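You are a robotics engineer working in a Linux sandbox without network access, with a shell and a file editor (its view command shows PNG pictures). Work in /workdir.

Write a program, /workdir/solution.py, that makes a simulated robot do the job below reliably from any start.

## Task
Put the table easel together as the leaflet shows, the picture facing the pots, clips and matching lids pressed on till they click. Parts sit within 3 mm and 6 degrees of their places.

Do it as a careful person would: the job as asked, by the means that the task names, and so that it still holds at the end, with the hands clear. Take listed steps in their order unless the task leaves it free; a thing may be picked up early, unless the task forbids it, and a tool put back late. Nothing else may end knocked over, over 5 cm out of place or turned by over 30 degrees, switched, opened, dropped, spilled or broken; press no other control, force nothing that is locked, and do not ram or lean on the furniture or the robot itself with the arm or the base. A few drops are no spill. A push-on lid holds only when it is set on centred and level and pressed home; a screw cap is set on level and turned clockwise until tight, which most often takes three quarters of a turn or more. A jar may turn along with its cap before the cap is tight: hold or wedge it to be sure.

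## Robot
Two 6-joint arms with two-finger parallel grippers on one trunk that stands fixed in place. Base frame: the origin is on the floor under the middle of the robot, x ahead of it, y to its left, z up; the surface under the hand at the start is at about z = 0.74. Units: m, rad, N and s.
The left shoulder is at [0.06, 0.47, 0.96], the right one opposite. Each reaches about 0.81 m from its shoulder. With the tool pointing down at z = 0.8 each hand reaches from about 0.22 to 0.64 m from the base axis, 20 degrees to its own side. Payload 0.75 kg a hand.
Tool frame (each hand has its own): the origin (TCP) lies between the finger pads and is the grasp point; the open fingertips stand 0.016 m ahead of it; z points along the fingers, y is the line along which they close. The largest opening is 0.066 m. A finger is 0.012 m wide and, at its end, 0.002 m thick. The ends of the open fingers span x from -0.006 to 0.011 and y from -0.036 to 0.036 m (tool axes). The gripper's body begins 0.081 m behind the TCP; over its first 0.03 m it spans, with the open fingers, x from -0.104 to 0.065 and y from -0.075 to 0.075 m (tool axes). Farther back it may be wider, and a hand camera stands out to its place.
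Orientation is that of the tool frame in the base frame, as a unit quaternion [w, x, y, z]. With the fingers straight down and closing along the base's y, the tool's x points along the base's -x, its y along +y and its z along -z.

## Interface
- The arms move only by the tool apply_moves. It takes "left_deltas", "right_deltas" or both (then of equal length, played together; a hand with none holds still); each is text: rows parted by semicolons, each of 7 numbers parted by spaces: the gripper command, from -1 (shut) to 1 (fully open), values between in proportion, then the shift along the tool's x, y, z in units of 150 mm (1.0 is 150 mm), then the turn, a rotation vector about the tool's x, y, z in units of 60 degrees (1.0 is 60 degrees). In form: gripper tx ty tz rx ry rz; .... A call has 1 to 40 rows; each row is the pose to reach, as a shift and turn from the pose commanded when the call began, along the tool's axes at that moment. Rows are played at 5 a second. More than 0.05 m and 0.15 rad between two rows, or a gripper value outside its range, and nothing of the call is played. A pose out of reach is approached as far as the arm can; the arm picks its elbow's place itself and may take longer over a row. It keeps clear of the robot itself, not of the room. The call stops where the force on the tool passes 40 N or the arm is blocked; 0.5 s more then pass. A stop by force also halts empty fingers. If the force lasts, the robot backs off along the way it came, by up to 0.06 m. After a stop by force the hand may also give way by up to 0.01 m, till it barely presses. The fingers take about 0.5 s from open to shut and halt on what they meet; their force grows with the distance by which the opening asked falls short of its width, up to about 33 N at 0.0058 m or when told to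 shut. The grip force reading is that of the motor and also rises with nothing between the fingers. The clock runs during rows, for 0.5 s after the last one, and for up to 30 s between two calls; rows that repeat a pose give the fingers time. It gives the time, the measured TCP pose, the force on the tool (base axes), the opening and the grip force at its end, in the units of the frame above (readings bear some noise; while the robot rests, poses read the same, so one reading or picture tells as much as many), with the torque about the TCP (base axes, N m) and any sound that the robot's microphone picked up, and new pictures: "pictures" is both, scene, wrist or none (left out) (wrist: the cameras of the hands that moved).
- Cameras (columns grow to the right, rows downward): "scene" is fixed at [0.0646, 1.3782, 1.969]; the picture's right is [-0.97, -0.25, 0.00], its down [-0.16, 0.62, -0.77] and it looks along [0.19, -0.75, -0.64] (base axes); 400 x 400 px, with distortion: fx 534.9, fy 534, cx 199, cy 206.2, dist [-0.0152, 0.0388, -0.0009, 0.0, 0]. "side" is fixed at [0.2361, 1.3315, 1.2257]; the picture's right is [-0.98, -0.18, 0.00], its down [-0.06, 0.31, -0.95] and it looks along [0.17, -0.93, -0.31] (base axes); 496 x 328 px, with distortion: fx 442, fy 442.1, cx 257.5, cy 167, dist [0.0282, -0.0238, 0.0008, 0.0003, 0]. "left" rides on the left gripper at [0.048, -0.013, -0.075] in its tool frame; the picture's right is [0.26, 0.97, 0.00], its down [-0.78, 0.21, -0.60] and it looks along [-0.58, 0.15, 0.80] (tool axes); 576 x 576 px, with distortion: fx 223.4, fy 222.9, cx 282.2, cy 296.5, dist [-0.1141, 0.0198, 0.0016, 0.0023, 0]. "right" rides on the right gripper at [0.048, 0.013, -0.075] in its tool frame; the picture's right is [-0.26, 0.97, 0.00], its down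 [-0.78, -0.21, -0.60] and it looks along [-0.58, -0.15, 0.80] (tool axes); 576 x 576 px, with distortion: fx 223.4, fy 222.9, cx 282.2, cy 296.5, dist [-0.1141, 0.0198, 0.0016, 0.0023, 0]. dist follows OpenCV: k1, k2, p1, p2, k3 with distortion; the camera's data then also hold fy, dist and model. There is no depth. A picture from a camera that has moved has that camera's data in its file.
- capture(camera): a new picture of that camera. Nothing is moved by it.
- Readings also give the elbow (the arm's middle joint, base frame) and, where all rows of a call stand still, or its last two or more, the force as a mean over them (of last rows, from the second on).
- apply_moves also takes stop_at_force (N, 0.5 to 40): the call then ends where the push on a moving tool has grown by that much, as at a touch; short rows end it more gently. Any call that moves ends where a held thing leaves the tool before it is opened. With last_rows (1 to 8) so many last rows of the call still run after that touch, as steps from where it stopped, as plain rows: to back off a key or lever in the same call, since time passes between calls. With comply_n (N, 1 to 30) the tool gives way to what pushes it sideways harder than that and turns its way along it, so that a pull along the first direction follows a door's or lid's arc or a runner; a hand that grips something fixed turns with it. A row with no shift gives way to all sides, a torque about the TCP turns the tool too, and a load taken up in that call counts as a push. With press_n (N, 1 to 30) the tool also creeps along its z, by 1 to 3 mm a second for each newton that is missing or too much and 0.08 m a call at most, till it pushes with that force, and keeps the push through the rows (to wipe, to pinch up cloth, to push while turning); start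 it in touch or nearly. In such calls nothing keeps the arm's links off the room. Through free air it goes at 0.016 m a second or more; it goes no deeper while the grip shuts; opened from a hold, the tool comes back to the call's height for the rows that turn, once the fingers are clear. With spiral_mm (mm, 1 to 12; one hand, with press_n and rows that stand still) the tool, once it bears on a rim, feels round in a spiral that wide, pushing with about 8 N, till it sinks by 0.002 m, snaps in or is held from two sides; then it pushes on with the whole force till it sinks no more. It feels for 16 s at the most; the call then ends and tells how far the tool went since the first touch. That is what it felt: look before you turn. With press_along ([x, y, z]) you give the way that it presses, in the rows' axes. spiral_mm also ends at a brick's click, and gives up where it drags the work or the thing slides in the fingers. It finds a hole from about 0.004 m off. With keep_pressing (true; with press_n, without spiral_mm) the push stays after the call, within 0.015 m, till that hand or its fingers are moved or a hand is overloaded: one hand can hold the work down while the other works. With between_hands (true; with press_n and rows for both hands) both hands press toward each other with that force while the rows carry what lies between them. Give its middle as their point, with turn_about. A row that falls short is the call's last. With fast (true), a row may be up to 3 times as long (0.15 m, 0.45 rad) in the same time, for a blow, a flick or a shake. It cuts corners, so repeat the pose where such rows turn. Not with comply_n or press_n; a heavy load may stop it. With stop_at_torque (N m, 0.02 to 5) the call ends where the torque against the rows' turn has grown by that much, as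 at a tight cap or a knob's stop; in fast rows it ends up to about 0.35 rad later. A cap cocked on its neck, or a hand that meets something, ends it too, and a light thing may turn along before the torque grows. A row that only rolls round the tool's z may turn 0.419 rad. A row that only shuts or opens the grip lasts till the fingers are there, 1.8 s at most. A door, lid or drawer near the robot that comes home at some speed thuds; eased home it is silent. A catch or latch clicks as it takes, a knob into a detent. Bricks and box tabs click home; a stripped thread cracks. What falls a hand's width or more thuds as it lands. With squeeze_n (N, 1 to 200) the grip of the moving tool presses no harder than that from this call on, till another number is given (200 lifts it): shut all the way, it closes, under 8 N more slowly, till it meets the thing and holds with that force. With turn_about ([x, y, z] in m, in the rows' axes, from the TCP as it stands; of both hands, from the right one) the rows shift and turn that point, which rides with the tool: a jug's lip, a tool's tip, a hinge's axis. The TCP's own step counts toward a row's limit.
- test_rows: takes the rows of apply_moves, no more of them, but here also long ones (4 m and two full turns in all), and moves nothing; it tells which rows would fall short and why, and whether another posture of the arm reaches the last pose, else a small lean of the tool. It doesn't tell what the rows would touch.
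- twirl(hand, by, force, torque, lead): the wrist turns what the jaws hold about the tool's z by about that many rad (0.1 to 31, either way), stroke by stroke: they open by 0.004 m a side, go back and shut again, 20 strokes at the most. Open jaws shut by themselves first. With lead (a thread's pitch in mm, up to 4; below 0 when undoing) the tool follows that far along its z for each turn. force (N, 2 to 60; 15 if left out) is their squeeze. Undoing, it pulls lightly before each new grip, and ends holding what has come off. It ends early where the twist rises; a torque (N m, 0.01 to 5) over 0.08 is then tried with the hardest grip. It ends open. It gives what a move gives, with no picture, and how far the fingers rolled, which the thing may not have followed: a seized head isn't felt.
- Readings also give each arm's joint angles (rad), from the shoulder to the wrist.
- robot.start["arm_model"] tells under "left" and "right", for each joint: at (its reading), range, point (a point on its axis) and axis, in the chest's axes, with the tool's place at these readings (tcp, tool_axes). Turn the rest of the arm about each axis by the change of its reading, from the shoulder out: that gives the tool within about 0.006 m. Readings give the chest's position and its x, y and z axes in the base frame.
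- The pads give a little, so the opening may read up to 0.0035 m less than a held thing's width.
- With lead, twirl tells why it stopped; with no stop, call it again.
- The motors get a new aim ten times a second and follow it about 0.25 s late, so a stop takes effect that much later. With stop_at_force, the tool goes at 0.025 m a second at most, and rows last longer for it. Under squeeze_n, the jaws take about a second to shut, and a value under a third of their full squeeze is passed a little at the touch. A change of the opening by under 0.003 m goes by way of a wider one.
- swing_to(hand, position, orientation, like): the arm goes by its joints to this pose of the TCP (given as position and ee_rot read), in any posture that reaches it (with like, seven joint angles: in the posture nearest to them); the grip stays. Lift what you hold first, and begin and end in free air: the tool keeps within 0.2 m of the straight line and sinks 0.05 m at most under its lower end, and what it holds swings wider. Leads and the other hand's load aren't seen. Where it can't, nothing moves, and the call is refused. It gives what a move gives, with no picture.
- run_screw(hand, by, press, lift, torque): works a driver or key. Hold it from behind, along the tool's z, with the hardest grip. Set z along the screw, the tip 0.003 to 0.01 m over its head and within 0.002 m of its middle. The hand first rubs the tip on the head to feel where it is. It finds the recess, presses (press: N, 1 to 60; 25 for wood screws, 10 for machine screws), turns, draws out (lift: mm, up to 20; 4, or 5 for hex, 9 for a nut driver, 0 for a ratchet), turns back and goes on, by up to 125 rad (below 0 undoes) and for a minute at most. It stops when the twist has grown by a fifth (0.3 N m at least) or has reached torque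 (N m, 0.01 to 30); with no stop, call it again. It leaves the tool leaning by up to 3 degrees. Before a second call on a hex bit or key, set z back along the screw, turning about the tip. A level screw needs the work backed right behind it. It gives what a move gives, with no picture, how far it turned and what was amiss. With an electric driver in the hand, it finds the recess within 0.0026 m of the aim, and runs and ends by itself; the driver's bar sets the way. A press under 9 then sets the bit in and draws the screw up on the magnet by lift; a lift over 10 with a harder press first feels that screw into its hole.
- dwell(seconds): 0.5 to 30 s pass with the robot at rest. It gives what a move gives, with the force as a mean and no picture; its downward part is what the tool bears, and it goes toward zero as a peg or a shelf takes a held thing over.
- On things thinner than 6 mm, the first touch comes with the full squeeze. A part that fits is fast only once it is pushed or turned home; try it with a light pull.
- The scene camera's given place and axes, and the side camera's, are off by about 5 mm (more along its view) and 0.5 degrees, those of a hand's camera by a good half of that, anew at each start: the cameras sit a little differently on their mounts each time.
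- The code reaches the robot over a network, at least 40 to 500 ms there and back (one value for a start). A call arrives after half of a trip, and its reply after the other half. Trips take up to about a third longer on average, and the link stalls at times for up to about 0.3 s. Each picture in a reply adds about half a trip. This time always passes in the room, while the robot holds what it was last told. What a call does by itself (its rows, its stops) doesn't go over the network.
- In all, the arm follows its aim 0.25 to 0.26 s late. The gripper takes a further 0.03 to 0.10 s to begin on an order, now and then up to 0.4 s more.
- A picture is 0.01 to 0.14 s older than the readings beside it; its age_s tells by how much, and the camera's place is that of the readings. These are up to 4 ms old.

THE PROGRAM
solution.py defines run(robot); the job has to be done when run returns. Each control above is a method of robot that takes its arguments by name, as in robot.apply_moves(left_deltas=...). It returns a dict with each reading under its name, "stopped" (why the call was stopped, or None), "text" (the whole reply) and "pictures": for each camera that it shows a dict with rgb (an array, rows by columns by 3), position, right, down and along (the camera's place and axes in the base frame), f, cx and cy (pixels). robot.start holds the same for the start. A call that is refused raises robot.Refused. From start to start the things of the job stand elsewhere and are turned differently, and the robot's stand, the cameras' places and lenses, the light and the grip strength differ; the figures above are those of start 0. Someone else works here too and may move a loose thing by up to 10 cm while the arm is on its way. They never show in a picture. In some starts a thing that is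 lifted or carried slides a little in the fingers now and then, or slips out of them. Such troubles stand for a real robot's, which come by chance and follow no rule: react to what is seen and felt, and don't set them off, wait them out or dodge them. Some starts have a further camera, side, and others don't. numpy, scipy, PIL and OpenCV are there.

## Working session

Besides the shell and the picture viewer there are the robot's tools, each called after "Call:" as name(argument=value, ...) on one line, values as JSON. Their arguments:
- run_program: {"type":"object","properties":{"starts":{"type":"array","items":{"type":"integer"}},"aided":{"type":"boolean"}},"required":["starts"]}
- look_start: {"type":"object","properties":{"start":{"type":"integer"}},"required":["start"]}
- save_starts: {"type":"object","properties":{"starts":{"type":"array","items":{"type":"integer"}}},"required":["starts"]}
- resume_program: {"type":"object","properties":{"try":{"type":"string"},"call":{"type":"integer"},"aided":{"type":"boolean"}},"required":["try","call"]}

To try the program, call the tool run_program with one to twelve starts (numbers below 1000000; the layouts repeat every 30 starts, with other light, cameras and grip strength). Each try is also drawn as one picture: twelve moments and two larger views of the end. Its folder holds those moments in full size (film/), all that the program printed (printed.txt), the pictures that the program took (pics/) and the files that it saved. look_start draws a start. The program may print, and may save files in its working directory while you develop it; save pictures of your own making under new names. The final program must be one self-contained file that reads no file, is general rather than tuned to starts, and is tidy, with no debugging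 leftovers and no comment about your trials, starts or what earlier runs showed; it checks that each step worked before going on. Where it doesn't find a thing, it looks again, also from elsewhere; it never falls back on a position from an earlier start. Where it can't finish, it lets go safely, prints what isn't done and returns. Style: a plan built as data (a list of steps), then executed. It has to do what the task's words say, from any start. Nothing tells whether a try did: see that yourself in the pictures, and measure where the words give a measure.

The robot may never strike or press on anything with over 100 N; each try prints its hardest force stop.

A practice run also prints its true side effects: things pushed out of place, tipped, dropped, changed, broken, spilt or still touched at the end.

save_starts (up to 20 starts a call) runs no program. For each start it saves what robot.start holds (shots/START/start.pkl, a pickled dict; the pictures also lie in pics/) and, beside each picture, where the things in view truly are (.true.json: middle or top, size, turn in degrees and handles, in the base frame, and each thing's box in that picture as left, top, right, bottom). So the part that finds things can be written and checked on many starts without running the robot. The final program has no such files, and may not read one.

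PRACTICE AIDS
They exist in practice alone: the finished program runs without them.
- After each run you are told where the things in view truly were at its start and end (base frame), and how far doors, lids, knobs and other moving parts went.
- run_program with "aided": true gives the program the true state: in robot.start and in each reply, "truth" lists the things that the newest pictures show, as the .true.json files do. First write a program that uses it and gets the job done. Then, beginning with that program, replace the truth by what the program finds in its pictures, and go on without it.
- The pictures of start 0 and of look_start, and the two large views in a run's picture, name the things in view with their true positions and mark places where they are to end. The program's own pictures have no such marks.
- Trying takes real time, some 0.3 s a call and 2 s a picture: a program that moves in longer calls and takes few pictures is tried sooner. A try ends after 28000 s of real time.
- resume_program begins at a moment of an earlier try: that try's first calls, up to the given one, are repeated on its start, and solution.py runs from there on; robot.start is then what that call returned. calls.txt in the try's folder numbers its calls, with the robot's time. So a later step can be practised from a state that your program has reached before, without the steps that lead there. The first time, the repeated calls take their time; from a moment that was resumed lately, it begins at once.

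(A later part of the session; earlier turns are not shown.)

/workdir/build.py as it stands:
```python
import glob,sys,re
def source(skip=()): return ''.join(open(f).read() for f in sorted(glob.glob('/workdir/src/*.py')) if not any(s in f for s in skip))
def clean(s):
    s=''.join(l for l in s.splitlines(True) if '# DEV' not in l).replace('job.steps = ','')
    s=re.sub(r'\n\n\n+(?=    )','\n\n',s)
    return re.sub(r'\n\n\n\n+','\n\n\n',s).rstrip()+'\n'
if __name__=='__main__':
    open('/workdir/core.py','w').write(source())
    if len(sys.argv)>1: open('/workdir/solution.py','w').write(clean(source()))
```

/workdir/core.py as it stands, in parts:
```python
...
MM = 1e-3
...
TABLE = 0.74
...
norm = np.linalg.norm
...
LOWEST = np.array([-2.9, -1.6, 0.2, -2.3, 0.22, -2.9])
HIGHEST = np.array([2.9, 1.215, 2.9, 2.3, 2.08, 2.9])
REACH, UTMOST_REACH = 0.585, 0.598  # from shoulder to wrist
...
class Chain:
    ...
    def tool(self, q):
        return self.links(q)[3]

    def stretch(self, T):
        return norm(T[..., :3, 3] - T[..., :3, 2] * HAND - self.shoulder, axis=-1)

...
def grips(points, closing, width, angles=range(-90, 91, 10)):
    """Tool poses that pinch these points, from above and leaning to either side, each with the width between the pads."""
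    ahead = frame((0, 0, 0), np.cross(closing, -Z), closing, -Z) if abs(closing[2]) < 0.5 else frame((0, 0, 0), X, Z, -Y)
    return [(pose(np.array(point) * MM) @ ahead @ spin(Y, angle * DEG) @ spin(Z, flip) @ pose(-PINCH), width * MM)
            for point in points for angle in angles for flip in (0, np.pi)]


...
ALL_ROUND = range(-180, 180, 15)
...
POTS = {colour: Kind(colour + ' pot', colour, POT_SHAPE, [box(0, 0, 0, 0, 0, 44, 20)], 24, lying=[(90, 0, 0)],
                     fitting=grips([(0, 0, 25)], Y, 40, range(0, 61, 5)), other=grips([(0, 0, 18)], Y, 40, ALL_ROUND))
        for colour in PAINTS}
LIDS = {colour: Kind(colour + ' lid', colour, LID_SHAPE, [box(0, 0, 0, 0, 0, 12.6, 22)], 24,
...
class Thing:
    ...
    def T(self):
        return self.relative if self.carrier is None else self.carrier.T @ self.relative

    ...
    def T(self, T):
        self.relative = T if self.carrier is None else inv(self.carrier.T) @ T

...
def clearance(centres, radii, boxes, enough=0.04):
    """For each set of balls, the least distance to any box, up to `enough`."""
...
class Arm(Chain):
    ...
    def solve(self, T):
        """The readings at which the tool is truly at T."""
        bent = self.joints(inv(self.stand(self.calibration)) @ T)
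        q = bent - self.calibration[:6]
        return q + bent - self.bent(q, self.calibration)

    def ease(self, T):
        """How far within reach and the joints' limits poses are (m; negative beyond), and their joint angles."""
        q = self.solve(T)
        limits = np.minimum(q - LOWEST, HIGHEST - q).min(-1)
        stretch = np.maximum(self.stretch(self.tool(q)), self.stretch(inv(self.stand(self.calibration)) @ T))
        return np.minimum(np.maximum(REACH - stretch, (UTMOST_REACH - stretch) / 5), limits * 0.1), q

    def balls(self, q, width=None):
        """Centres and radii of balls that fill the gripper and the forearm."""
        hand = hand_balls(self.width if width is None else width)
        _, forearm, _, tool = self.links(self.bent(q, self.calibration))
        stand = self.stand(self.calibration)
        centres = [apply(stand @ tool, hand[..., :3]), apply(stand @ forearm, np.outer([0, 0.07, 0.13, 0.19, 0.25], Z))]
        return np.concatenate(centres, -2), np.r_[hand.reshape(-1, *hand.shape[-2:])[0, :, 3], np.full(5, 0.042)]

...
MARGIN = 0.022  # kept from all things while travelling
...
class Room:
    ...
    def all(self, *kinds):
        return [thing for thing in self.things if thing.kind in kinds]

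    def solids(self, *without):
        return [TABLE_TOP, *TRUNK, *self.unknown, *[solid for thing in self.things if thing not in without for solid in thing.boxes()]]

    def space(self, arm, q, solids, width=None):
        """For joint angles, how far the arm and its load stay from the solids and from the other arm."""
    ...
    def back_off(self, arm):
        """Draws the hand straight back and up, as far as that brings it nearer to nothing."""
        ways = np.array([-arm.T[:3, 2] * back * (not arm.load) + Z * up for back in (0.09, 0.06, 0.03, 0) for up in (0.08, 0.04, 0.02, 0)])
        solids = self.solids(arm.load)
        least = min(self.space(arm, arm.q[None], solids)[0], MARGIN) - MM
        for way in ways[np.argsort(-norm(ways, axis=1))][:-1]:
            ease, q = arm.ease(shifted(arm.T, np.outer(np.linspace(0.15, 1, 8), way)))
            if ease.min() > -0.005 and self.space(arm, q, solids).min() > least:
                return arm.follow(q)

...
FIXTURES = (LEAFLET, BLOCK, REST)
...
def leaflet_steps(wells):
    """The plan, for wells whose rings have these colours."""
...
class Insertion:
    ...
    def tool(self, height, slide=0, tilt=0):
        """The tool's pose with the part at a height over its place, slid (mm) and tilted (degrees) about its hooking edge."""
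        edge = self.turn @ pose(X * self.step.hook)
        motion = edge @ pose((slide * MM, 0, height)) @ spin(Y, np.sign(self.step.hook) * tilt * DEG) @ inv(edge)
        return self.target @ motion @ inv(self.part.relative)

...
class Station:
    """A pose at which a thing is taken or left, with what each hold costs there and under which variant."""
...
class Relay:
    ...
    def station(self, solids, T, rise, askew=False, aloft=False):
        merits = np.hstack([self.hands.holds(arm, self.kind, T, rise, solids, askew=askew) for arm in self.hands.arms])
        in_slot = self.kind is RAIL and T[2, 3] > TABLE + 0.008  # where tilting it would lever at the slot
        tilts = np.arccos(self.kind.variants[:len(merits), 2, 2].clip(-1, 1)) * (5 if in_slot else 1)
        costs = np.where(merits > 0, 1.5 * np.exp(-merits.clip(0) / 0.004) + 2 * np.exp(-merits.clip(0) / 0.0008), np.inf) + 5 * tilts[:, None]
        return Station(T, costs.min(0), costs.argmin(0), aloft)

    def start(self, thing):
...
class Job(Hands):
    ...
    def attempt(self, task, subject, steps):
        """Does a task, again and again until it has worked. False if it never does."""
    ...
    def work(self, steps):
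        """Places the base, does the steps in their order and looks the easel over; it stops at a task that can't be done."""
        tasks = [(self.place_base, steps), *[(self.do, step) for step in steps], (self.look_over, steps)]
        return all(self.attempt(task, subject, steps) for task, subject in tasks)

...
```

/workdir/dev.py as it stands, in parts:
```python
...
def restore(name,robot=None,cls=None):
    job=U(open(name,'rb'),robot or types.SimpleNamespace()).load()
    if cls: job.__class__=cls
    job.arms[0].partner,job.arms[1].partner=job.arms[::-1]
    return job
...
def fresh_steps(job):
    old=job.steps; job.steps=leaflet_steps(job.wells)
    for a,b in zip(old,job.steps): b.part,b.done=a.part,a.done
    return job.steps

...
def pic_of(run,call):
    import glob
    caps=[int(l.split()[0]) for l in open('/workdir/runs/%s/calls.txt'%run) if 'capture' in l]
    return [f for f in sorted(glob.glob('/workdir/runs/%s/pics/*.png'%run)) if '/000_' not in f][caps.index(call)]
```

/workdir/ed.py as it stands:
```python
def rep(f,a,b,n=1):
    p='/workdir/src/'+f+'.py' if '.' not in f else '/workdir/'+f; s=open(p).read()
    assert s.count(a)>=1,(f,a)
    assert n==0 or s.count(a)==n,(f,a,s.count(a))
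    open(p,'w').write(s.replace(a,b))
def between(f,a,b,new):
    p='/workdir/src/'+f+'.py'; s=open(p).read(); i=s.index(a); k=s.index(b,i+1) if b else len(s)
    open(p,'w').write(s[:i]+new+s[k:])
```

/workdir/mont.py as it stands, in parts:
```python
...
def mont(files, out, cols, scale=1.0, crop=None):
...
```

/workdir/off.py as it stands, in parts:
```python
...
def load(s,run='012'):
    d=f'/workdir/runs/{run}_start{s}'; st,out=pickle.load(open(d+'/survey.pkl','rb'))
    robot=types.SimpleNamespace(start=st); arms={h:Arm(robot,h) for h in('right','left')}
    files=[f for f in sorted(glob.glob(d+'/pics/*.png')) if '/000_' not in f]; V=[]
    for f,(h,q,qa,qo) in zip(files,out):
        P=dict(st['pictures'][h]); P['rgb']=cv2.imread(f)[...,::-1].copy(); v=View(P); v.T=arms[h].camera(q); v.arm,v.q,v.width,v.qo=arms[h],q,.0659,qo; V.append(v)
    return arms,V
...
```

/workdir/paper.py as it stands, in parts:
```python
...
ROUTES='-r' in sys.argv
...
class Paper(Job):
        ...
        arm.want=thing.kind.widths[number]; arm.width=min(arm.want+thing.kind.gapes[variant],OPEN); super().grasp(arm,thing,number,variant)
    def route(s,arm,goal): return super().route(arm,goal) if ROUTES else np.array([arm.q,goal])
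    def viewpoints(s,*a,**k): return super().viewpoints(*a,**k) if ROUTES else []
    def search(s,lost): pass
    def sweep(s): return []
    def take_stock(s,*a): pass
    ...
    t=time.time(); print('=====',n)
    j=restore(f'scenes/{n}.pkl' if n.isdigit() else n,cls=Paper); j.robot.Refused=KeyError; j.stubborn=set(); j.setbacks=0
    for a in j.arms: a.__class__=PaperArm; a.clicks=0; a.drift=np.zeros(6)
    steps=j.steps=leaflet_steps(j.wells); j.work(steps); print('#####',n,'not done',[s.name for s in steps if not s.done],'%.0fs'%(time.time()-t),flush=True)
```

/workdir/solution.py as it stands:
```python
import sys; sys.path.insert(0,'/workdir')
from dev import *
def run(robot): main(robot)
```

```bash
cd /workdir; export OMP_NUM_THREADS=1 OPENBLAS_NUM_THREADS=1; cat > t12.py <<'E'
from dev import *
import glob
j=restore(glob.glob('runs/036_start10/ck_285*')[0],cls=Job)
th=j.all(POTS['red'])[0]; print(th.T[:3,3]); arm=j.arms[0]; print(arm.calibration[:12].round(3), arm.calibration[12:15])
for z in (18,25,30,33):
  for lean in range(40,91,5):
    G=np.array([T for T,_ in grips([(0,0,z)],Y,40,[lean])])
    tools=(th.T@th.kind.symmetries)[:,None]@G
    e,q=arm.ease(tools)
    out=[]
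    for f in (0,1):
        k=e[:,f].argmax(); c,r=arm.balls(q[k,f][None],0.052)
        out.append('e %5.1f q %s st %.3f clr %5.1f'%(e[k,f]*1e3,q[k,f].round(2),arm.stretch(arm.tool(q[k,f])),1e3*clearance(c,r,j.solids(th))[0]))
    print(z,lean,*out,sep=' | ')
import pickle
for n in range(30):
    s=restore(f'scenes/{n}.pkl',cls=Job)
    d=[(min(norm((t.middle-a.shoulder)[:2]) for a in s.arms),t.kind.name) for t in s.things if t.kind not in FIXTURES]
    print(n,[(round(a,3),b) for a,b in sorted(d)[-3:]])
E
python3 t12.py
```

```text
[ 0.69139923 -0.08610451  0.73959887]
[-0.001 -0.002  0.001 -0.    -0.025  0.039  0.     0.003 -0.     0.011
  0.002  0.   ] [-0.00260186 -0.0022358   0.00164196]
18 | 40 | e -22.3 q [ 0.73  1.44  0.19 -0.68  1.33 -1.83] st 0.606 clr -14.4 | e -21.8 q [ 0.72  1.43  0.19 -0.68  1.33  1.3 ] st 0.606 clr -14.8
18 | 45 | e -12.2 q [0.49 1.34 0.46 0.4  0.64 2.55] st 0.601 clr -15.0 | e  -8.8 q [ 0.55  1.3   0.52 -0.01  0.56 -0.03] st 0.598 clr   8.5
18 | 50 | e  -5.5 q [0.48 1.27 0.65 0.61 0.47 2.33] st 0.590 clr -28.7 | e  -2.3 q [ 0.55  1.24  0.7  -0.01  0.35 -0.02] st 0.587 clr  -1.0
18 | 55 | e  -2.8 q [0.47 1.24 0.76 0.94 0.36 2.  ] st 0.582 clr -37.5 | e  -3.4 q [ 0.48  1.25  0.73  0.89  0.38 -1.09] st 0.585 clr -10.7
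18 | 60 | e  -2.2 q [0.47 1.24 0.83 1.4  0.32 1.54] st 0.576 clr -26.0 | e  -2.2 q [ 0.47  1.24  0.81  1.34  0.32 -1.54] st 0.577 clr -20.6
18 | 65 | e  -3.0 q [0.46 1.24 0.88 1.85 0.35 1.09] st 0.571 clr -39.7 | e  -2.6 q [ 0.46  1.24  0.86  1.81  0.34 -2.01] st 0.572 clr -30.5
18 | 70 | e  -4.9 q [0.46 1.26 0.9  2.16 0.42 0.79] st 0.569 clr -53.1 | e  -4.2 q [ 0.46  1.26  0.89  2.14  0.41 -2.33] st 0.569 clr -27.5
18 | 75 | e  -8.0 q [0.46 1.29 0.9  2.35 0.51 0.6 ] st 0.568 clr -66.1 | e  -7.0 q [ 0.46  1.28  0.9   2.34  0.5  -2.52] st 0.568 clr -20.1
18 | 80 | e -13.4 q [ 0.65  1.34  0.88 -2.43  0.6  -0.59] st 0.571 clr -78.8 | e -12.9 q [ 0.65  1.32  0.89 -2.43  0.6   2.54] st 0.570 clr -29.9
18 | 85 | e -21.6 q [ 0.65  1.39  0.84 -2.52  0.69 -0.52] st 0.575 clr -90.8 | e -21.5 q [ 0.65  1.37  0.85 -2.52  0.69  2.62] st 0.573 clr -39.4
18 | 90 | e -27.4 q [ 0.65  1.45  0.78 -2.57  0.77 -0.48] st 0.580 clr -102.3 | e -27.6 q [ 0.65  1.43  0.8  -2.58  0.77  2.67] st 0.579 clr -48.6
25 | 40 | e -21.3 q [ 0.73  1.43  0.19 -0.68  1.34 -1.84] st 0.606 clr  -9.8 | e -20.8 q [ 0.72  1.42  0.19 -0.67  1.34  1.29] st 0.606 clr  -8.6
25 | 45 | e -10.3 q [0.49 1.32 0.48 0.39 0.65 2.55] st 0.600 clr  -8.0 | e  -7.0 q [ 0.55  1.29  0.53 -0.01  0.56 -0.03] st 0.597 clr  15.5
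25 | 50 | e  -3.8 q [0.48 1.25 0.66 0.6  0.48 2.34] st 0.590 clr -21.7 | e  -0.7 q [ 0.55  1.22  0.71 -0.01  0.36 -0.02] st 0.586 clr   6.0
25 | 55 | e  -1.1 q [0.47 1.23 0.77 0.93 0.37 2.01] st 0.581 clr -35.5 | e  -1.6 q [ 0.48  1.23  0.74  0.87  0.38 -1.07] st 0.584 clr  -3.7
25 | 60 | e  -0.3 q [0.47 1.22 0.84 1.38 0.32 1.56] st 0.574 clr -33.3 | e  -0.4 q [ 0.47  1.22  0.82  1.33  0.33 -1.52] st 0.576 clr -13.6
25 | 65 | e  -1.1 q [0.46 1.23 0.89 1.84 0.35 1.11] st 0.570 clr -32.7 | e  -0.7 q [ 0.46  1.22  0.88  1.79  0.34 -1.99] st 0.571 clr -23.5
25 | 70 | e  -3.0 q [0.46 1.24 0.92 2.15 0.42 0.8 ] st 0.567 clr -46.1 | e  -2.3 q [ 0.46  1.24  0.91  2.13  0.41 -2.32] st 0.568 clr -33.5
25 | 75 | e  -5.9 q [0.46 1.27 0.92 2.34 0.51 0.61] st 0.567 clr -59.1 | e  -4.9 q [ 0.46  1.26  0.92  2.33  0.5  -2.52] st 0.566 clr -24.7
25 | 80 | e -13.3 q [ 0.65  1.32  0.9  -2.43  0.6  -0.59] st 0.569 clr -71.8 | e -12.7 q [ 0.65  1.3   0.91 -2.43  0.6   2.54] st 0.568 clr -22.9
25 | 85 | e -21.6 q [ 0.65  1.37  0.86 -2.52  0.69 -0.52] st 0.572 clr -83.8 | e -21.5 q [ 0.65  1.35  0.88 -2.51  0.69  2.62] st 0.571 clr -32.4
25 | 90 | e -27.6 q [ 0.65  1.43  0.8  -2.58  0.77 -0.47] st 0.578 clr -95.3 | e -27.7 q [ 0.65  1.41  0.83 -2.58  0.77  2.67] st 0.576 clr -41.6
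30 | 40 | e -20.6 q [ 0.73  1.42  0.19 -0.67  1.34 -1.85] st 0.606 clr  -6.9 | e -20.1 q [ 0.72  1.42  0.19 -0.67  1.34  1.29] st 0.606 clr  -4.2
30 | 45 | e  -9.0 q [0.49 1.31 0.49 0.39 0.65 2.55] st 0.600 clr  -3.0 | e  -5.8 q [ 0.55  1.27  0.54 -0.01  0.57 -0.03] st 0.597 clr  20.5
30 | 50 | e  -2.6 q [0.48 1.24 0.67 0.6  0.48 2.34] st 0.589 clr -16.7 | e   0.5 q [ 0.55  1.21  0.71 -0.01  0.37 -0.02] st 0.586 clr  11.0
30 | 55 | e   0.2 q [0.47 1.21 0.78 0.92 0.37 2.02] st 0.581 clr -30.5 | e  -0.4 q [ 0.48  1.22  0.75  0.86  0.38 -1.06] st 0.583 clr   1.3
30 | 60 | e   0.9 q [0.47 1.21 0.85 1.37 0.32 1.57] st 0.574 clr -35.7 | e   0.9 q [ 0.47  1.21  0.83  1.31  0.33 -1.51] st 0.576 clr  -8.6
30 | 65 | e   0.2 q [0.46 1.21 0.9  1.83 0.35 1.12] st 0.569 clr -27.7 | e   0.6 q [ 0.46  1.21  0.89  1.78  0.34 -1.98] st 0.570 clr -18.5
30 | 70 | e  -1.6 q [0.46 1.23 0.93 2.14 0.42 0.8 ] st 0.566 clr -41.1 | e  -0.9 q [ 0.46  1.22  0.92  2.12  0.41 -2.31] st 0.567 clr -28.5
30 | 75 | e  -4.5 q [0.46 1.26 0.93 2.34 0.5  0.61] st 0.565 clr -54.1 | e  -3.5 q [ 0.46  1.25  0.93  2.33  0.5  -2.51] st 0.565 clr -29.7
30 | 80 | e -13.1 q [ 0.65  1.3   0.91 -2.43  0.6  -0.59] st 0.567 clr -66.8 | e -12.5 q [ 0.65  1.29  0.92 -2.43  0.6   2.54] st 0.567 clr -17.9
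30 | 85 | e -21.6 q [ 0.65  1.35  0.88 -2.52  0.69 -0.52] st 0.571 clr -78.8 | e -21.4 q [ 0.65  1.33  0.89 -2.51  0.69  2.62] st 0.570 clr -27.4
30 | 90 | e -27.7 q [ 0.65  1.41  0.82 -2.58  0.77 -0.47] st 0.576 clr -90.3 | e -27.7 q [ 0.65  1.39  0.84 -2.58  0.77  2.67] st 0.574 clr -36.6
33 | 40 | e -20.2 q [ 0.73  1.42  0.19 -0.67  1.34 -1.85] st 0.606 clr  -4.9 | e -19.6 q [ 0.72  1.41  0.19 -0.67  1.34  1.28] st 0.606 clr  -1.6
33 | 45 | e  -8.3 q [0.49 1.3  0.49 0.39 0.65 2.55] st 0.599 clr   0.0 | e  -5.1 q [ 0.55  1.27  0.54 -0.01  0.57 -0.03] st 0.597 clr  23.5
33 | 50 | e  -1.9 q [0.48 1.23 0.67 0.59 0.48 2.35] st 0.589 clr -13.7 | e   1.2 q [ 0.55  1.2   0.72 -0.01  0.37 -0.02] st 0.585 clr  14.0
33 | 55 | e   0.9 q [0.47 1.21 0.78 0.91 0.37 2.03] st 0.580 clr -27.5 | e   0.3 q [ 0.48  1.21  0.75  0.86  0.39 -1.06] st 0.583 clr   4.3
33 | 60 | e   1.7 q [0.47 1.2  0.86 1.36 0.32 1.58] st 0.573 clr -38.7 | e   1.6 q [ 0.47  1.2   0.84  1.3   0.33 -1.5 ] st 0.575 clr  -5.6
33 | 65 | e   1.0 q [0.46 1.2  0.9  1.82 0.35 1.13] st 0.568 clr -24.7 | e   1.4 q [ 0.46  1.2   0.89  1.77  0.34 -1.97] st 0.570 clr -15.5
33 | 70 | e  -0.8 q [0.46 1.22 0.93 2.14 0.41 0.81] st 0.565 clr -38.1 | e  -0.1 q [ 0.46  1.22  0.93  2.11  0.41 -2.31] st 0.566 clr -25.5
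33 | 75 | e  -3.7 q [0.46 1.25 0.94 2.34 0.5  0.62] st 0.565 clr -51.1 | e  -2.7 q [ 0.46  1.24  0.94  2.32  0.5  -2.51] st 0.565 clr -32.6
33 | 80 | e -13.0 q [ 0.65  1.29  0.92 -2.43  0.6  -0.6 ] st 0.567 clr -63.8 | e -12.4 q [ 0.65  1.28  0.93 -2.42  0.59  2.54] st 0.566 clr -14.9
33 | 85 | e -21.6 q [ 0.65  1.34  0.89 -2.52  0.69 -0.52] st 0.570 clr -75.8 | e -21.4 q [ 0.65  1.32  0.9  -2.51  0.69  2.62] st 0.569 clr -24.4
33 | 90 | e -27.7 q [ 0.65  1.4   0.83 -2.58  0.77 -0.47] st 0.575 clr -87.3 | e -27.7 q [ 0.65  1.38  0.85 -2.58  0.77  2.67] st 0.573 clr -33.6
0 [(np.float64(0.572), 'base'), (np.float64(0.609), 'clip'), (np.float64(0.636), 'yellow pot')]
1 [(np.float64(0.646), 'red pot'), (np.float64(0.692), 'side'), (np.float64(0.718), 'side')]
2 [(np.float64(0.636), 'picture'), (np.float64(0.679), 'brown pot'), (np.float64(0.692), 'base')]
3 [(np.float64(0.545), 'picture'), (np.float64(0.565), 'yellow lid'), (np.float64(0.63), 'base')]
4 [(np.float64(0.594), 'yellow lid'), (np.float64(0.623), 'brown pot'), (np.float64(0.632), 'base')]
5 [(np.float64(0.504), 'base'), (np.float64(0.636), 'rail'), (np.float64(0.642), 'yellow pot')]
6 [(np.float64(0.624), 'brown pot'), (np.float64(0.626), 'red pot'), (np.float64(0.658), 'base')]
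7 [(np.float64(0.615), 'picture'), (np.float64(0.675), 'rail'), (np.float64(0.69), 'base')]
8 [(np.float64(0.62), 'brown pot'), (np.float64(0.63), 'base'), (np.float64(0.68), 'red pot')]
9 [(np.float64(0.538), 'rail'), (np.float64(0.589), 'base'), (np.float64(0.694), 'brown pot')]
10 [(np.float64(0.597), 'side'), (np.float64(0.606), 'base'), (np.float64(0.739), 'red pot')]
11 [(np.float64(0.581), 'picture'), (np.float64(0.611), 'base'), (np.float64(0.649), 'yellow pot')]
12 [(np.float64(0.568), 'clip'), (np.float64(0.598), 'red pot'), (np.float64(0.653), 'base')]
13 [(np.float64(0.553), 'base'), (np.float64(0.629), 'rail'), (np.float64(0.659), 'red pot')]
14 [(np.float64(0.606), 'side'), (np.float64(0.607), 'side'), (np.float64(0.674), 'base')]
15 [(np.float64(0.538), 'rail'), (np.float64(0.571), 'picture'), (np.float64(0.591), 'yellow lid')]
16 [(np.float64(0.599), 'clip'), (np.float64(0.621), 'brown pot'), (np.float64(0.69), 'rail')]
17 [(np.float64(0.606), 'base'), (np.float64(0.619), 'clip'), (np.float64(0.678), 'red pot')]
18 [(np.float64(0.656), 'brown lid'), (np.float64(0.66), 'picture'), (np.float64(0.677), 'base')]
19 [(np.float64(0.612), 'base'), (np.float64(0.637), 'picture'), (np.float64(0.683), 'red pot')]
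20 [(np.float64(0.588), 'side'), (np.float64(0.593), 'rail'), (np.float64(0.61), 'base')]
21 [(np.float64(0.607), 'rail'), (np.float64(0.654), 'side'), (np.float64(0.664), 'base')]
22 [(np.float64(0.547), 'picture'), (np.float64(0.566), 'base'), (np.float64(0.687), 'brown pot')]
23 [(np.float64(0.662), 'yellow lid'), (np.float64(0.688), 'yellow pot'), (np.float64(0.691), 'red pot')]
24 [(np.float64(0.534), 'brown pot'), (np.float64(0.582), 'base'), (np.float64(0.663), 'yellow pot')]
25 [(np.float64(0.527), 'picture'), (np.float64(0.536), 'side'), (np.float64(0.573), 'base')]
26 [(np.float64(0.531), 'base'), (np.float64(0.548), 'picture'), (np.float64(0.583), 'brown pot')]
27 [(np.float64(0.543), 'picture'), (np.float64(0.632), 'red pot'), (np.float64(0.633), 'base')]
28 [(np.float64(0.497), 'rail'), (np.float64(0.547), 'base'), (np.float64(0.596), 'clip')]
29 [(np.float64(0.527), 'clip'), (np.float64(0.568), 'base'), (np.float64(0.574), 'yellow pot')]
```

```bash
cd /workdir; export OMP_NUM_THREADS=1 OPENBLAS_NUM_THREADS=1; cat > t12.py <<'E'
from ed import *
rep('b_kin','2.9, 1.215, 2.9','2.9, 1.22, 2.9')
rep('d_parts',"""                     fitting=grips([(0, 0, 25)], Y, 40, range(0, 61, 5)), other=grips([(0, 0, 18)], Y, 40, ALL_ROUND))
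""","""                     fitting=grips([(0, 0, 25)], Y, 40, range(0, 61, 5)) + grips([(0, 0, 32)], Y, 40, (48, 51, 54)),
                     other=grips([(0, 0, 18)], Y, 40, ALL_ROUND))
""")
rep('k_relay',"""        return Station(T, costs.min(0), costs.argmin(0), aloft)
""","""        if self.kind.round:  # it is carried upright, so the wrist should have little to roll
            rolls = np.hstack([arm.solve((T @ self.kind.symmetries)[:, None] @ self.kind.grips)[..., 5] for arm in self.hands.arms])
            costs += 0.1 * (rolls - [arm.q[5] if arm.load and arm.grip == grip else 0 for arm, grip in self.holds]) ** 2
        return Station(T, costs.min(0), costs.argmin(0), aloft)
""")
rep('h_room',"""        least = min(self.space(arm, arm.q[None], solids)[0], MARGIN) - MM
        for way in""","""        least = min(self.space(arm, arm.q[None], solids)[0], MARGIN) - MM
        if least > 0.02 and arm.T[2, 3] > TABLE + 0.2:
            return
        for way in""")
rep('h_room','''"""Draws the hand straight back and up, as far as that brings it nearer to nothing."""''','''"""Draws a hand that is among the things straight back and up, as far as that brings it nearer to nothing."""''')
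E
python3 t12.py; python3 build.py; cat > t12.py <<'E'
from ed import *
rep('paper.py',"steps=j.steps=leaflet_steps(j.wells); j.work(steps);","steps=fresh_steps(j) if hasattr(j,'steps') and not n.isdigit() else leaflet_steps(j.wells); j.steps=steps; (j.work(steps) if n.isdigit() else all(j.attempt(j.do,s,steps) for s in steps if not s.done));")
rep('paper.py',"j=restore(f'scenes/{n}.pkl' if n.isdigit() else n,cls=Paper)","j=restore(f'scenes/{n}.pkl' if n.isdigit() else __import__('glob').glob(n+'*')[0],cls=Paper)")
E
python3 t12.py; timeout 550 python3 paper.py -r runs/036_start0/ck_264 runs/036_start6/ck_349 runs/036_start8/ck_272 runs/036_start10/ck_285 2>&1 | grep -v "width\|left \["
```

```text
===== runs/036_start0/ck_264
yellow pot
  leg yellow pot [ 0.67 -0.28  0.77] right [ 0.  0. 25.] lean 25 variant 0 [0.34 0.08 0.75] True None
red pot
  leg red pot [ 0.41 -0.13  0.74] right [ 0.  0. 25.] lean 10 variant 15 [0.38 0.02 0.75] True None
brown pot
  leg brown pot [ 0.39 -0.24  0.74] right [ 0.  0. 32.] lean 48 variant 17 [ 0.43 -0.03  0.75] True None
the right arm finds no free way
brown pot
  leg brown pot [ 0.39 -0.24  0.85] right [ 0.  0. 32.] lean 48 variant 0 [ 0.43 -0.03  0.75] True None
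yellow lid
red lid
brown lid
  leg brown lid [ 0.28 -0.11  0.74] right [0. 0. 8.] lean 5 variant 16 [ 0.43 -0.03  0.78] True None
##### runs/036_start0/ck_264 not done [] 44s
===== runs/036_start6/ck_349
brown pot
  leg brown pot [ 0.66 -0.27  0.77] right [ 0.  0. 25.] lean 25 variant 0 [ 0.4  -0.07  0.75] True None
yellow lid
  leg yellow lid [ 0.35 -0.33  0.74] right [0. 0. 8.] lean 10 variant 14 [0.32 0.06 0.78] True None
red lid
  leg red lid [ 0.33 -0.41  0.74] right [0. 0. 8.] lean 0 variant 1 [ 0.36 -0.    0.78] True None
brown lid
  leg brown lid [ 0.33 -0.11  0.74] right [0. 0. 8.] lean 0 variant 3 [ 0.4  -0.07  0.78] True None
##### runs/036_start6/ck_349 not done [] 10s
===== runs/036_start8/ck_272
red pot
  leg red pot [ 0.66 -0.16  0.77] right [ 0.  0. 25.] lean 35 variant 0 [ 0.43 -0.03  0.75] True None
brown pot
  leg brown pot [ 0.66 -0.3   0.74] right [ 0.  0. 32.] lean 51 variant 16 [ 0.49 -0.07  0.75] True None
yellow lid
red lid
  leg red lid [ 0.35 -0.13  0.74] right [0. 0. 8.] lean 10 variant 16 [ 0.43 -0.03  0.78] True None
brown lid
  leg brown lid [ 0.33 -0.38  0.74] right [0. 0. 8.] lean 10 variant 15 [ 0.49 -0.07  0.78] True None
##### runs/036_start8/ck_272 not done [] 9s
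===== runs/036_start10/ck_285
red pot
  leg red pot [ 0.69 -0.09  0.74] right [ 0.  0. 32.] lean 54 variant 15 [0.4  0.   0.75] True None
brown pot
  leg brown pot [ 0.48 -0.32  0.74] right [ 0.  0. 32.] lean 51 variant 16 [ 0.44 -0.05  0.75] True None
yellow lid
  leg yellow lid [ 0.44 -0.15  0.74] right [0. 0. 8.] lean 15 variant 14 [0.35 0.06 0.78] True None
red lid
  leg red lid [ 0.46 -0.23  0.74] right [0. 0. 8.] lean 10 variant 14 [0.4  0.   0.78] True None
brown lid
  leg brown lid [ 0.35 -0.16  0.74] right [0. 0. 8.] lean 5 variant 15 [ 0.44 -0.05  0.78] True None
##### runs/036_start10/ck_285 not done [] 16s
```

```bash
cd /workdir; export OMP_NUM_THREADS=1 OPENBLAS_NUM_THREADS=1; cat > t12.py <<'E'
from ed import *
rep('paper.py',"    def route(s,arm,goal): return super().route(arm,goal) if ROUTES else np.array([arm.q,goal])","""    def route(s,arm,goal):
        r=super().route(arm,goal) if ROUTES else np.array([arm.q,goal])
        if r is None: print('   NOROUTE',arm.name,arm.load and arm.load.kind.name,arm.q.round(2),goal.round(2),(s.space(arm,np.array([arm.q,goal]),s.solids(arm.load))*1e3).round(1))
        return r""")
E
python3 t12.py; timeout 550 python3 paper.py -r runs/036_start0/ck_264 2>&1 | grep -v "width\|left \["
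```

```text
===== runs/036_start0/ck_264
yellow pot
  leg yellow pot [ 0.67 -0.28  0.77] right [ 0.  0. 25.] lean 25 variant 0 [0.34 0.08 0.75] True None
red pot
  leg red pot [ 0.41 -0.13  0.74] right [ 0.  0. 25.] lean 10 variant 15 [0.38 0.02 0.75] True None
brown pot
  leg brown pot [ 0.39 -0.24  0.74] right [ 0.  0. 32.] lean 48 variant 17 [ 0.43 -0.03  0.75] True None
   NOROUTE right brown pot [0.27 0.41 2.3  1.57 0.72 0.61] [ 1.04  0.65  1.73 -1.58  0.48 -1.18] [29.7 14.6]
   NOROUTE right brown pot [0.27 0.41 2.3  1.57 0.72 0.61] [ 1.04  0.65  1.73 -1.58  0.48 -1.18] [29.7 14.6]
the right arm finds no free way
brown pot
  leg brown pot [ 0.39 -0.24  0.85] right [ 0.  0. 32.] lean 48 variant 0 [ 0.43 -0.03  0.75] True None
yellow lid
red lid
brown lid
  leg brown lid [ 0.28 -0.11  0.74] right [0. 0. 8.] lean 5 variant 16 [ 0.43 -0.03  0.78] True None
##### runs/036_start0/ck_264 not done [] 47s
```

```bash
cd /workdir; export OMP_NUM_THREADS=1 OPENBLAS_NUM_THREADS=1; cat > t12.py <<'E'
from ed import *
between('k_relay',"        if self.kind.round:  #","        return Station(T, costs.min(0)","""        if self.kind.round:  # it is carried upright, so forearm and wrist should have little to roll
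            q = np.hstack([arm.solve((T @ self.kind.symmetries)[:, None] @ self.kind.grips) for arm in self.hands.arms])
            now = [arm.q * (arm.load is not None and arm.grip == grip) for arm, grip in self.holds]
            costs += (q - now) ** 2 @ [0, 0, 0, 0.2, 0, 0.1]
""")
E
python3 t12.py; python3 build.py; (python3 paper.py -r $(seq 0 14) > o1.txt 2>&1 &  python3 paper.py -r $(seq 15 29) > o2.txt 2>&1 ; wait) ; grep -h "#####\|NOROUTE\|^the \|^no \|Error" o1.txt o2.txt
```

```text
Still running in the background as job /tmp/bash_jobs.1000/1fd2237a9598 (pid 7934).
```

```bash
cat /tmp/bash_jobs.1000/1fd2237a9598/stdout; cd /workdir; grep -h "leg.*pot" o1.txt o2.txt | awk '{for(i=1;i<=NF;i++) if($i=="lean") print $(i+1)}' | sort -n | uniq -c | tr '\n' ' '; grep -c "False" o1.txt o2.txt
```

```text
##### 0 not done [] 45s
##### 1 not done [] 46s
##### 2 not done [] 79s
##### 3 not done [] 70s
##### 4 not done [] 46s
##### 5 not done [] 51s
##### 6 not done [] 64s
##### 7 not done [] 88s
##### 8 not done [] 47s
##### 9 not done [] 51s
##### 10 not done [] 61s
##### 11 not done [] 51s
##### 12 not done [] 58s
##### 13 not done [] 51s
##### 14 not done [] 61s
##### 15 not done [] 49s
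##### 16 not done [] 70s
##### 17 not done [] 62s
##### 18 not done [] 77s
##### 19 not done [] 60s
##### 20 not done [] 84s
##### 21 not done [] 98s
##### 22 not done [] 58s
##### 23 not done [] 53s
##### 24 not done [] 52s
##### 25 not done [] 48s
##### 26 not done [] 77s
##### 27 not done [] 70s
##### 28 not done [] 47s
##### 29 not done [] 36s
     36 0      13 5      11 10       8 15       7 20       4 25       2 30       5 35       1 40       2 48       2 51 o1.txt:13
o2.txt:13
```

```bash
cd /workdir; python3 build.py x; python3 -m py_compile solution.py && wc solution.py; grep -n "print(" solution.py
```

```text
  2248  15188 121922 solution.py
2175:            print(lost)
2204:                print(trouble)
2208:                    print(more)
2224:                print(trouble)
2236:                print(trouble)
2243:        print('Nothing is done: the parts could not be made out.')
2248:    print('Not done: ' + ', '.join(left) if left else 'The easel is put together.')
```

Call:
run_program(starts=[30,40])

```text
start 30: the program ran to its end; ended at 612 s after 426 calls; force stops 0; side effects: none; picture: runs/037_start30/film.png
truly, at the start (base frame, m): easel base middle [0.438, 0.041, 0.75], turned -92.0 degrees; green easel side middle [0.505, -0.204, 0.833], turned -89.0 degrees; green easel side middle [0.507, -0.274, 0.833], turned -89.0 degrees; orange cross rail middle [0.29, 0.259, 0.757], turned -85.0 degrees; orange cross rail middle [0.551, 0.375, 0.757], turned 119.0 degrees; picture board middle [0.511, 0.344, 0.828], turned -73.0 degrees; yellow paint pot middle [0.671, -0.292, 0.762], turned 22.0 degrees; red paint pot middle [0.412, -0.136, 0.762], turned 108.0 degrees; brown paint pot middle [0.389, -0.249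, 0.762], turned -18.0 degrees; black picture clip middle [0.614, 0.217, 0.755], turned -111.0 degrees; black picture clip middle [0.372, 0.461, 0.755], turned -168.0 degrees; yellow pot lid middle [0.221, 0.157, 0.746], turned -146.0 degrees; red pot lid middle [0.267, 0.013, 0.746], turned 0.0 degrees; brown pot lid middle [0.28, -0.119, 0.746], turned -168.0 degrees; slotted rest middle [0.461, 0.329, 0.753], turned -73.0 degrees; slotted block middle [0.517, -0.239, 0.755], turned -89.0 degrees
truly, at the end (base frame, m): easel base middle [0.419, 0.057, 0.75], turned -44.0 degrees; green easel side middle [0.374, 0.14, 0.823], turned -43.0 degrees; green easel side middle [0.505, 0.016, 0.823], turned -44.0 degrees; orange cross rail middle [0.46, 0.1, 0.895], turned 136.0 degrees; orange cross rail middle [0.41, 0.047, 0.779], turned -44.0 degrees; picture board middle [0.432, 0.07, 0.856], turned -44.0 degrees; yellow paint pot middle [0.317, 0.059, 0.768], turned 65.0 degrees; red paint pot middle [0.373, 0.008, 0.768], turned 170.0 degrees; brown paint pot middle [0.427, -0.043, 0.768], turned -46.0 degrees; black picture clip middle [0.488, 0.042, 0.922], turned 136.0 degrees; black picture clip middle [0.401, 0.124, 0.922], turned 137.0 degrees; yellow pot lid middle [0.317, 0.059, 0.789], turned -173.0 degrees; red pot lid middle [0.373, 0.008, 0.789], turned 31.0 degrees; brown pot lid middle [0.427, -0.043, 0.789], turned 134.0 degrees; slotted rest middle [0.461, 0.329, 0.753], turned -73.0 degrees; slotted block middle [0.517, -0.239, 0.755], turned -89.0 degrees
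The easel is put together.

start 40: the program ran to its end; ended at 766 s after 432 calls; force stops 0; side effects: none; picture: runs/037_start40/film.png
truly, at the start (base frame, m): easel base middle [0.52, 0.076, 0.75], turned 176.0 degrees; green easel side middle [0.58, -0.177, 0.833], turned -87.0 degrees; green easel side middle [0.583, -0.247, 0.833], turned -87.0 degrees; orange cross rail middle [0.63, 0.313, 0.757], turned -122.0 degrees; orange cross rail middle [0.296, 0.241, 0.757], turned -89.0 degrees; picture board middle [0.585, 0.363, 0.828], turned -104.0 degrees; yellow paint pot middle [0.344, -0.245, 0.762], turned -146.0 degrees; red paint pot middle [0.689, -0.083, 0.762], turned -3.0 degrees; brown paint pot middle [0.477, -0.319, 0.762], turned -81.0 degrees; black picture clip middle [0.409, 0.377, 0.755], turned 127.0 degrees; black picture clip middle [0.361, 0.468, 0.755], turned 5.0 degrees; yellow pot lid middle [0.442, -0.148, 0.746], turned -120.0 degrees; red pot lid middle [0.459, -0.224, 0.746], turned 15.0 degrees; brown pot lid middle [0.352, -0.159, 0.746], turned 90.0 degrees; slotted rest middle [0.534, 0.376, 0.753], turned -104.0 degrees
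truly, at the end (base frame, m): easel base middle [0.441, 0.047, 0.75], turned -47.0 degrees; green easel side middle [0.402, 0.134, 0.823], turned -47.0 degrees; green easel side middle [0.524, 0.001, 0.823], turned -47.0 degrees; orange cross rail middle [0.431, 0.038, 0.779], turned -47.0 degrees; orange cross rail middle [0.485, 0.088, 0.895], turned 133.0 degrees; picture board middle [0.448, 0.069, 0.856], turned -47.0 degrees; yellow paint pot middle [0.342, 0.057, 0.768], turned -104.0 degrees; red paint pot middle [0.392, 0.002, 0.768], turned 74.0 degrees; brown paint pot middle [0.443, -0.054, 0.768], turned -97.0 degrees; black picture clip middle [0.42, 0.125, 0.922], turned -47.0 degrees; black picture clip middle [0.501, 0.037, 0.922], turned 132.0 degrees; yellow pot lid middle [0.342, 0.057, 0.789], turned -79.0 degrees; red pot lid middle [0.392, 0.002, 0.789], turned 56.0 degrees; brown pot lid middle [0.443, -0.054, 0.789], turned 43.0 degrees; slotted rest middle [0.534, 0.376, 0.753], turned -104.0 degrees
the base is not in its place
Not done: left clip, right clip
```

```bash
cd /workdir; ls runs/037_start40 | head -20; ls runs/037_start40/pics | wc -l; ls runs/037_start40/pics | tail -5; tail -5 runs/037_start40/calls.txt | cut -c1-200; cat runs/037_start40/printed.txt
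```

```text
calls.txt
film
film.png
pics
printed.txt
solution.py
322
470_left.png
472_right.json
472_right.png
473_left.json
473_left.png
428 755.4 s capture
429 757.5 s apply_moves
430 757.7 s capture
431 758.0 s capture
432 765.6 s apply_moves
the base is not in its place
Not done: left clip, right clip
```

View /workdir/runs/037_start40/film.png

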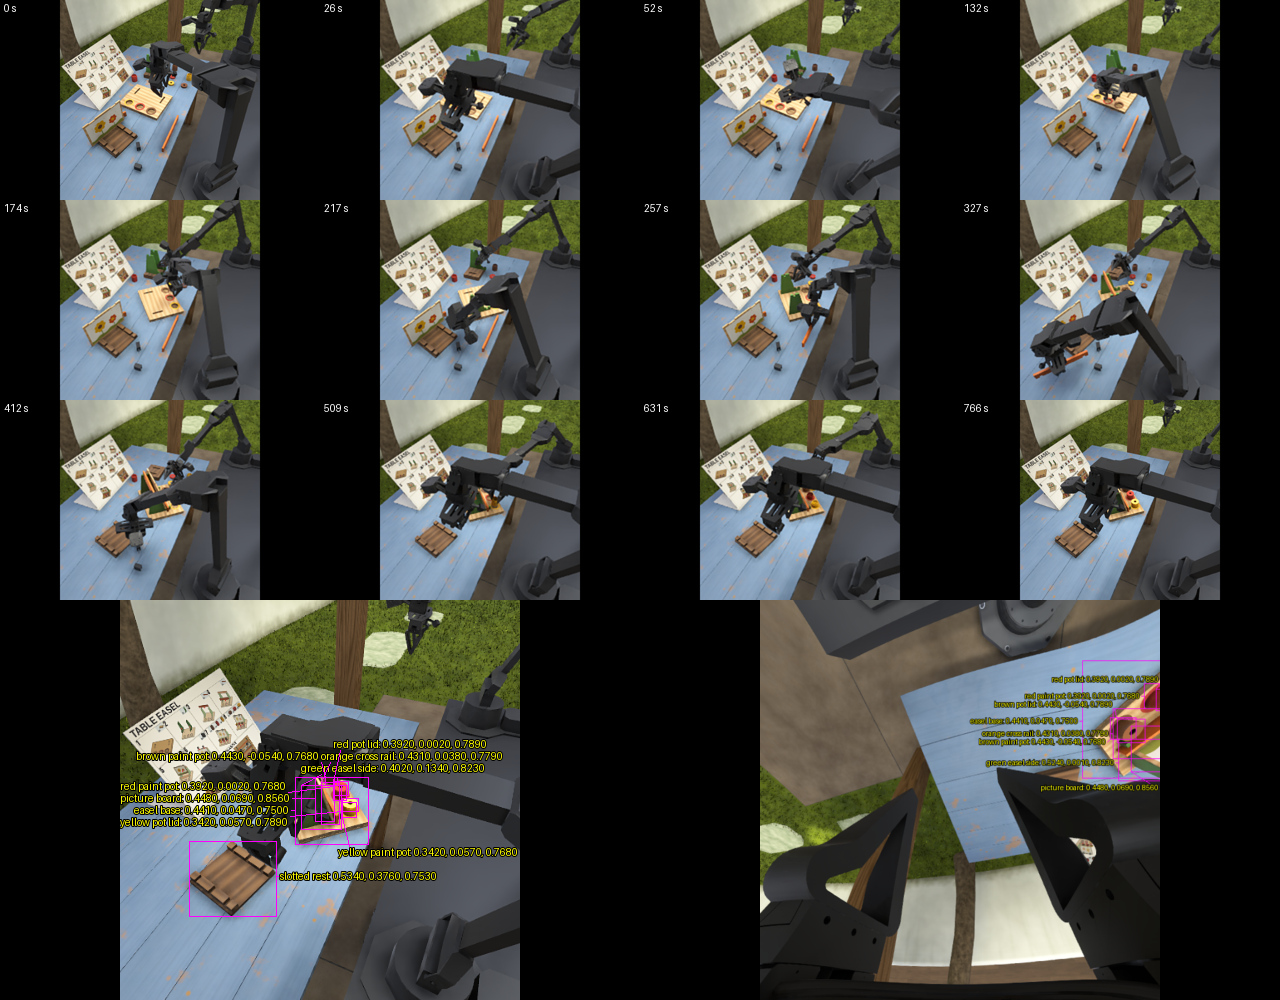

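```bash
cd /workdir; cat mont.py; python3 - <<'E'
import glob
caps=[l.split() for l in open('runs/037_start40/calls.txt') if 'capture' in l]
fs=[f for f in sorted(glob.glob('runs/037_start40/pics/*.png')) if '/000_' not in f]
print(len(caps),len(fs))
print(' '.join('%s:%s%s'%(c[0],c[1].split('.')[0],f.split('_')[-1][0]) for c,f in zip(caps,fs)))
E
diff <(ls runs/037_start40/film) /dev/null | head -20
```

```text
import sys, cv2, numpy as np
def mont(files, out, cols, scale=1.0, crop=None):
    ims=[]
    for f in files:
        im=cv2.imread(f) if isinstance(f,str) else f
        if crop: im=im[crop[1]:crop[3],crop[0]:crop[2]]
        im=cv2.resize(im,None,fx=scale,fy=scale,interpolation=cv2.INTER_CUBIC if scale>1 else cv2.INTER_AREA)
        ims.append(im)
    h=max(i.shape[0] for i in ims); w=max(i.shape[1] for i in ims)
    rows=(len(ims)+cols-1)//cols
    M=np.zeros((rows*h,cols*w,3),np.uint8)
    for k,i in enumerate(ims):
        M[(k//cols)*h:(k//cols)*h+i.shape[0],(k%cols)*w:(k%cols)*w+i.shape[1]]=i
    cv2.imwrite(out,M)
if __name__=='__main__':
    out=sys.argv[1]; cols=int(sys.argv[2]); sc=float(sys.argv[3]); fs=sys.argv[4:]
    crop=None
    if ',' in fs[0]: crop=[int(x) for x in fs[0].split(',')]; fs=fs[1:]
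    mont(fs,out,cols,sc,crop)
157 157
4:5r 6:10r 8:14r 10:17r 12:19r 14:23r 16:26r 18:29r 20:31l 22:36l 24:40l 26:43l 28:45l 30:49l 32:52l 34:55l 36:91l 38:93l 42:99l 44:103l 46:106l 48:131l 50:133l 56:144l 58:152l 60:154l 66:163l 68:174r 70:175r 76:187r 79:195r 80:195l 85:203r 86:203l 91:209r 92:209l 94:214r 96:215r 101:223r 104:229r 105:229l 110:236r 111:236l 116:242r 117:243l 119:250l 121:252l 127:266l 130:272l 131:272r 136:278l 137:278r 142:285r 143:285l 145:293l 147:294l 152:304l 158:312l 160:320l 162:322l 168:337l 171:345l 172:346r 177:351l 178:352r 183:358r 184:359l 186:364l 188:366l 194:380l 197:390l 198:390r 203:396l 204:397r 209:403r 210:403l 212:412l 214:413l 219:422l 222:428l 223:429r 228:434l 229:434r 234:441r 235:442l 237:446l 239:447l 245:463l 248:471l 249:472r 254:478l 255:478r 260:484r 261:485l 263:492r 265:494r 271:507r 274:514r 275:515l 280:522r 281:522l 286:528r 287:528l 289:535r 291:537r 296:546r 299:556r 300:556l 305:563r 306:563l 311:568r 312:569l 314:575r 316:576r 322:588r 325:597r 326:598l 331:605r 332:605l 337:611r 338:611l 341:621r 343:623r 348:631r 351:641r 352:641l 357:648r 358:649l 363:655r 364:655l 366:660r 368:661r 373:668r 376:673r 377:673l 382:681r 383:681l 388:688r 389:688l 391:693r 393:695r 398:701r 401:712r 402:712l 407:720r 408:720l 413:726r 414:726l 417:737l 421:746r 422:746l 424:750r 425:751l 427:755r 428:755l 430:757r 431:758l
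1,12d0
< 00_0s.png
< 01_26s.png
< 02_52s.png
< 03_132s.png
< 04_174s.png
< 05_217s.png
< 06_257s.png
< 07_327s.png
< 08_412s.png
< 09_509s.png
< 10_631s.png
< 11_766s.png
```

```bash
cd /workdir; cat > pm.py <<'E'
"""pm.py run call call ... : montage of the pictures taken by these calls"""
from dev import *
from mont import mont
import sys
ims=[]
for c in sys.argv[2:]:
    im=cv2.imread(pic_of(sys.argv[1],int(c)))[:480]; im=(255*(im/255.)**.8).astype(np.uint8); cv2.putText(im,c,(5,25),0,.9,(0,0,255),2); ims.append(im)
mont(ims,'v/a.png',4 if len(ims)>6 else 3,.7 if len(ims)>6 else .9)
E
python3 pm.py 037_start40 209 210 234 235 260 261 407 417 421 422 424 427
```

```text
(no output)
```

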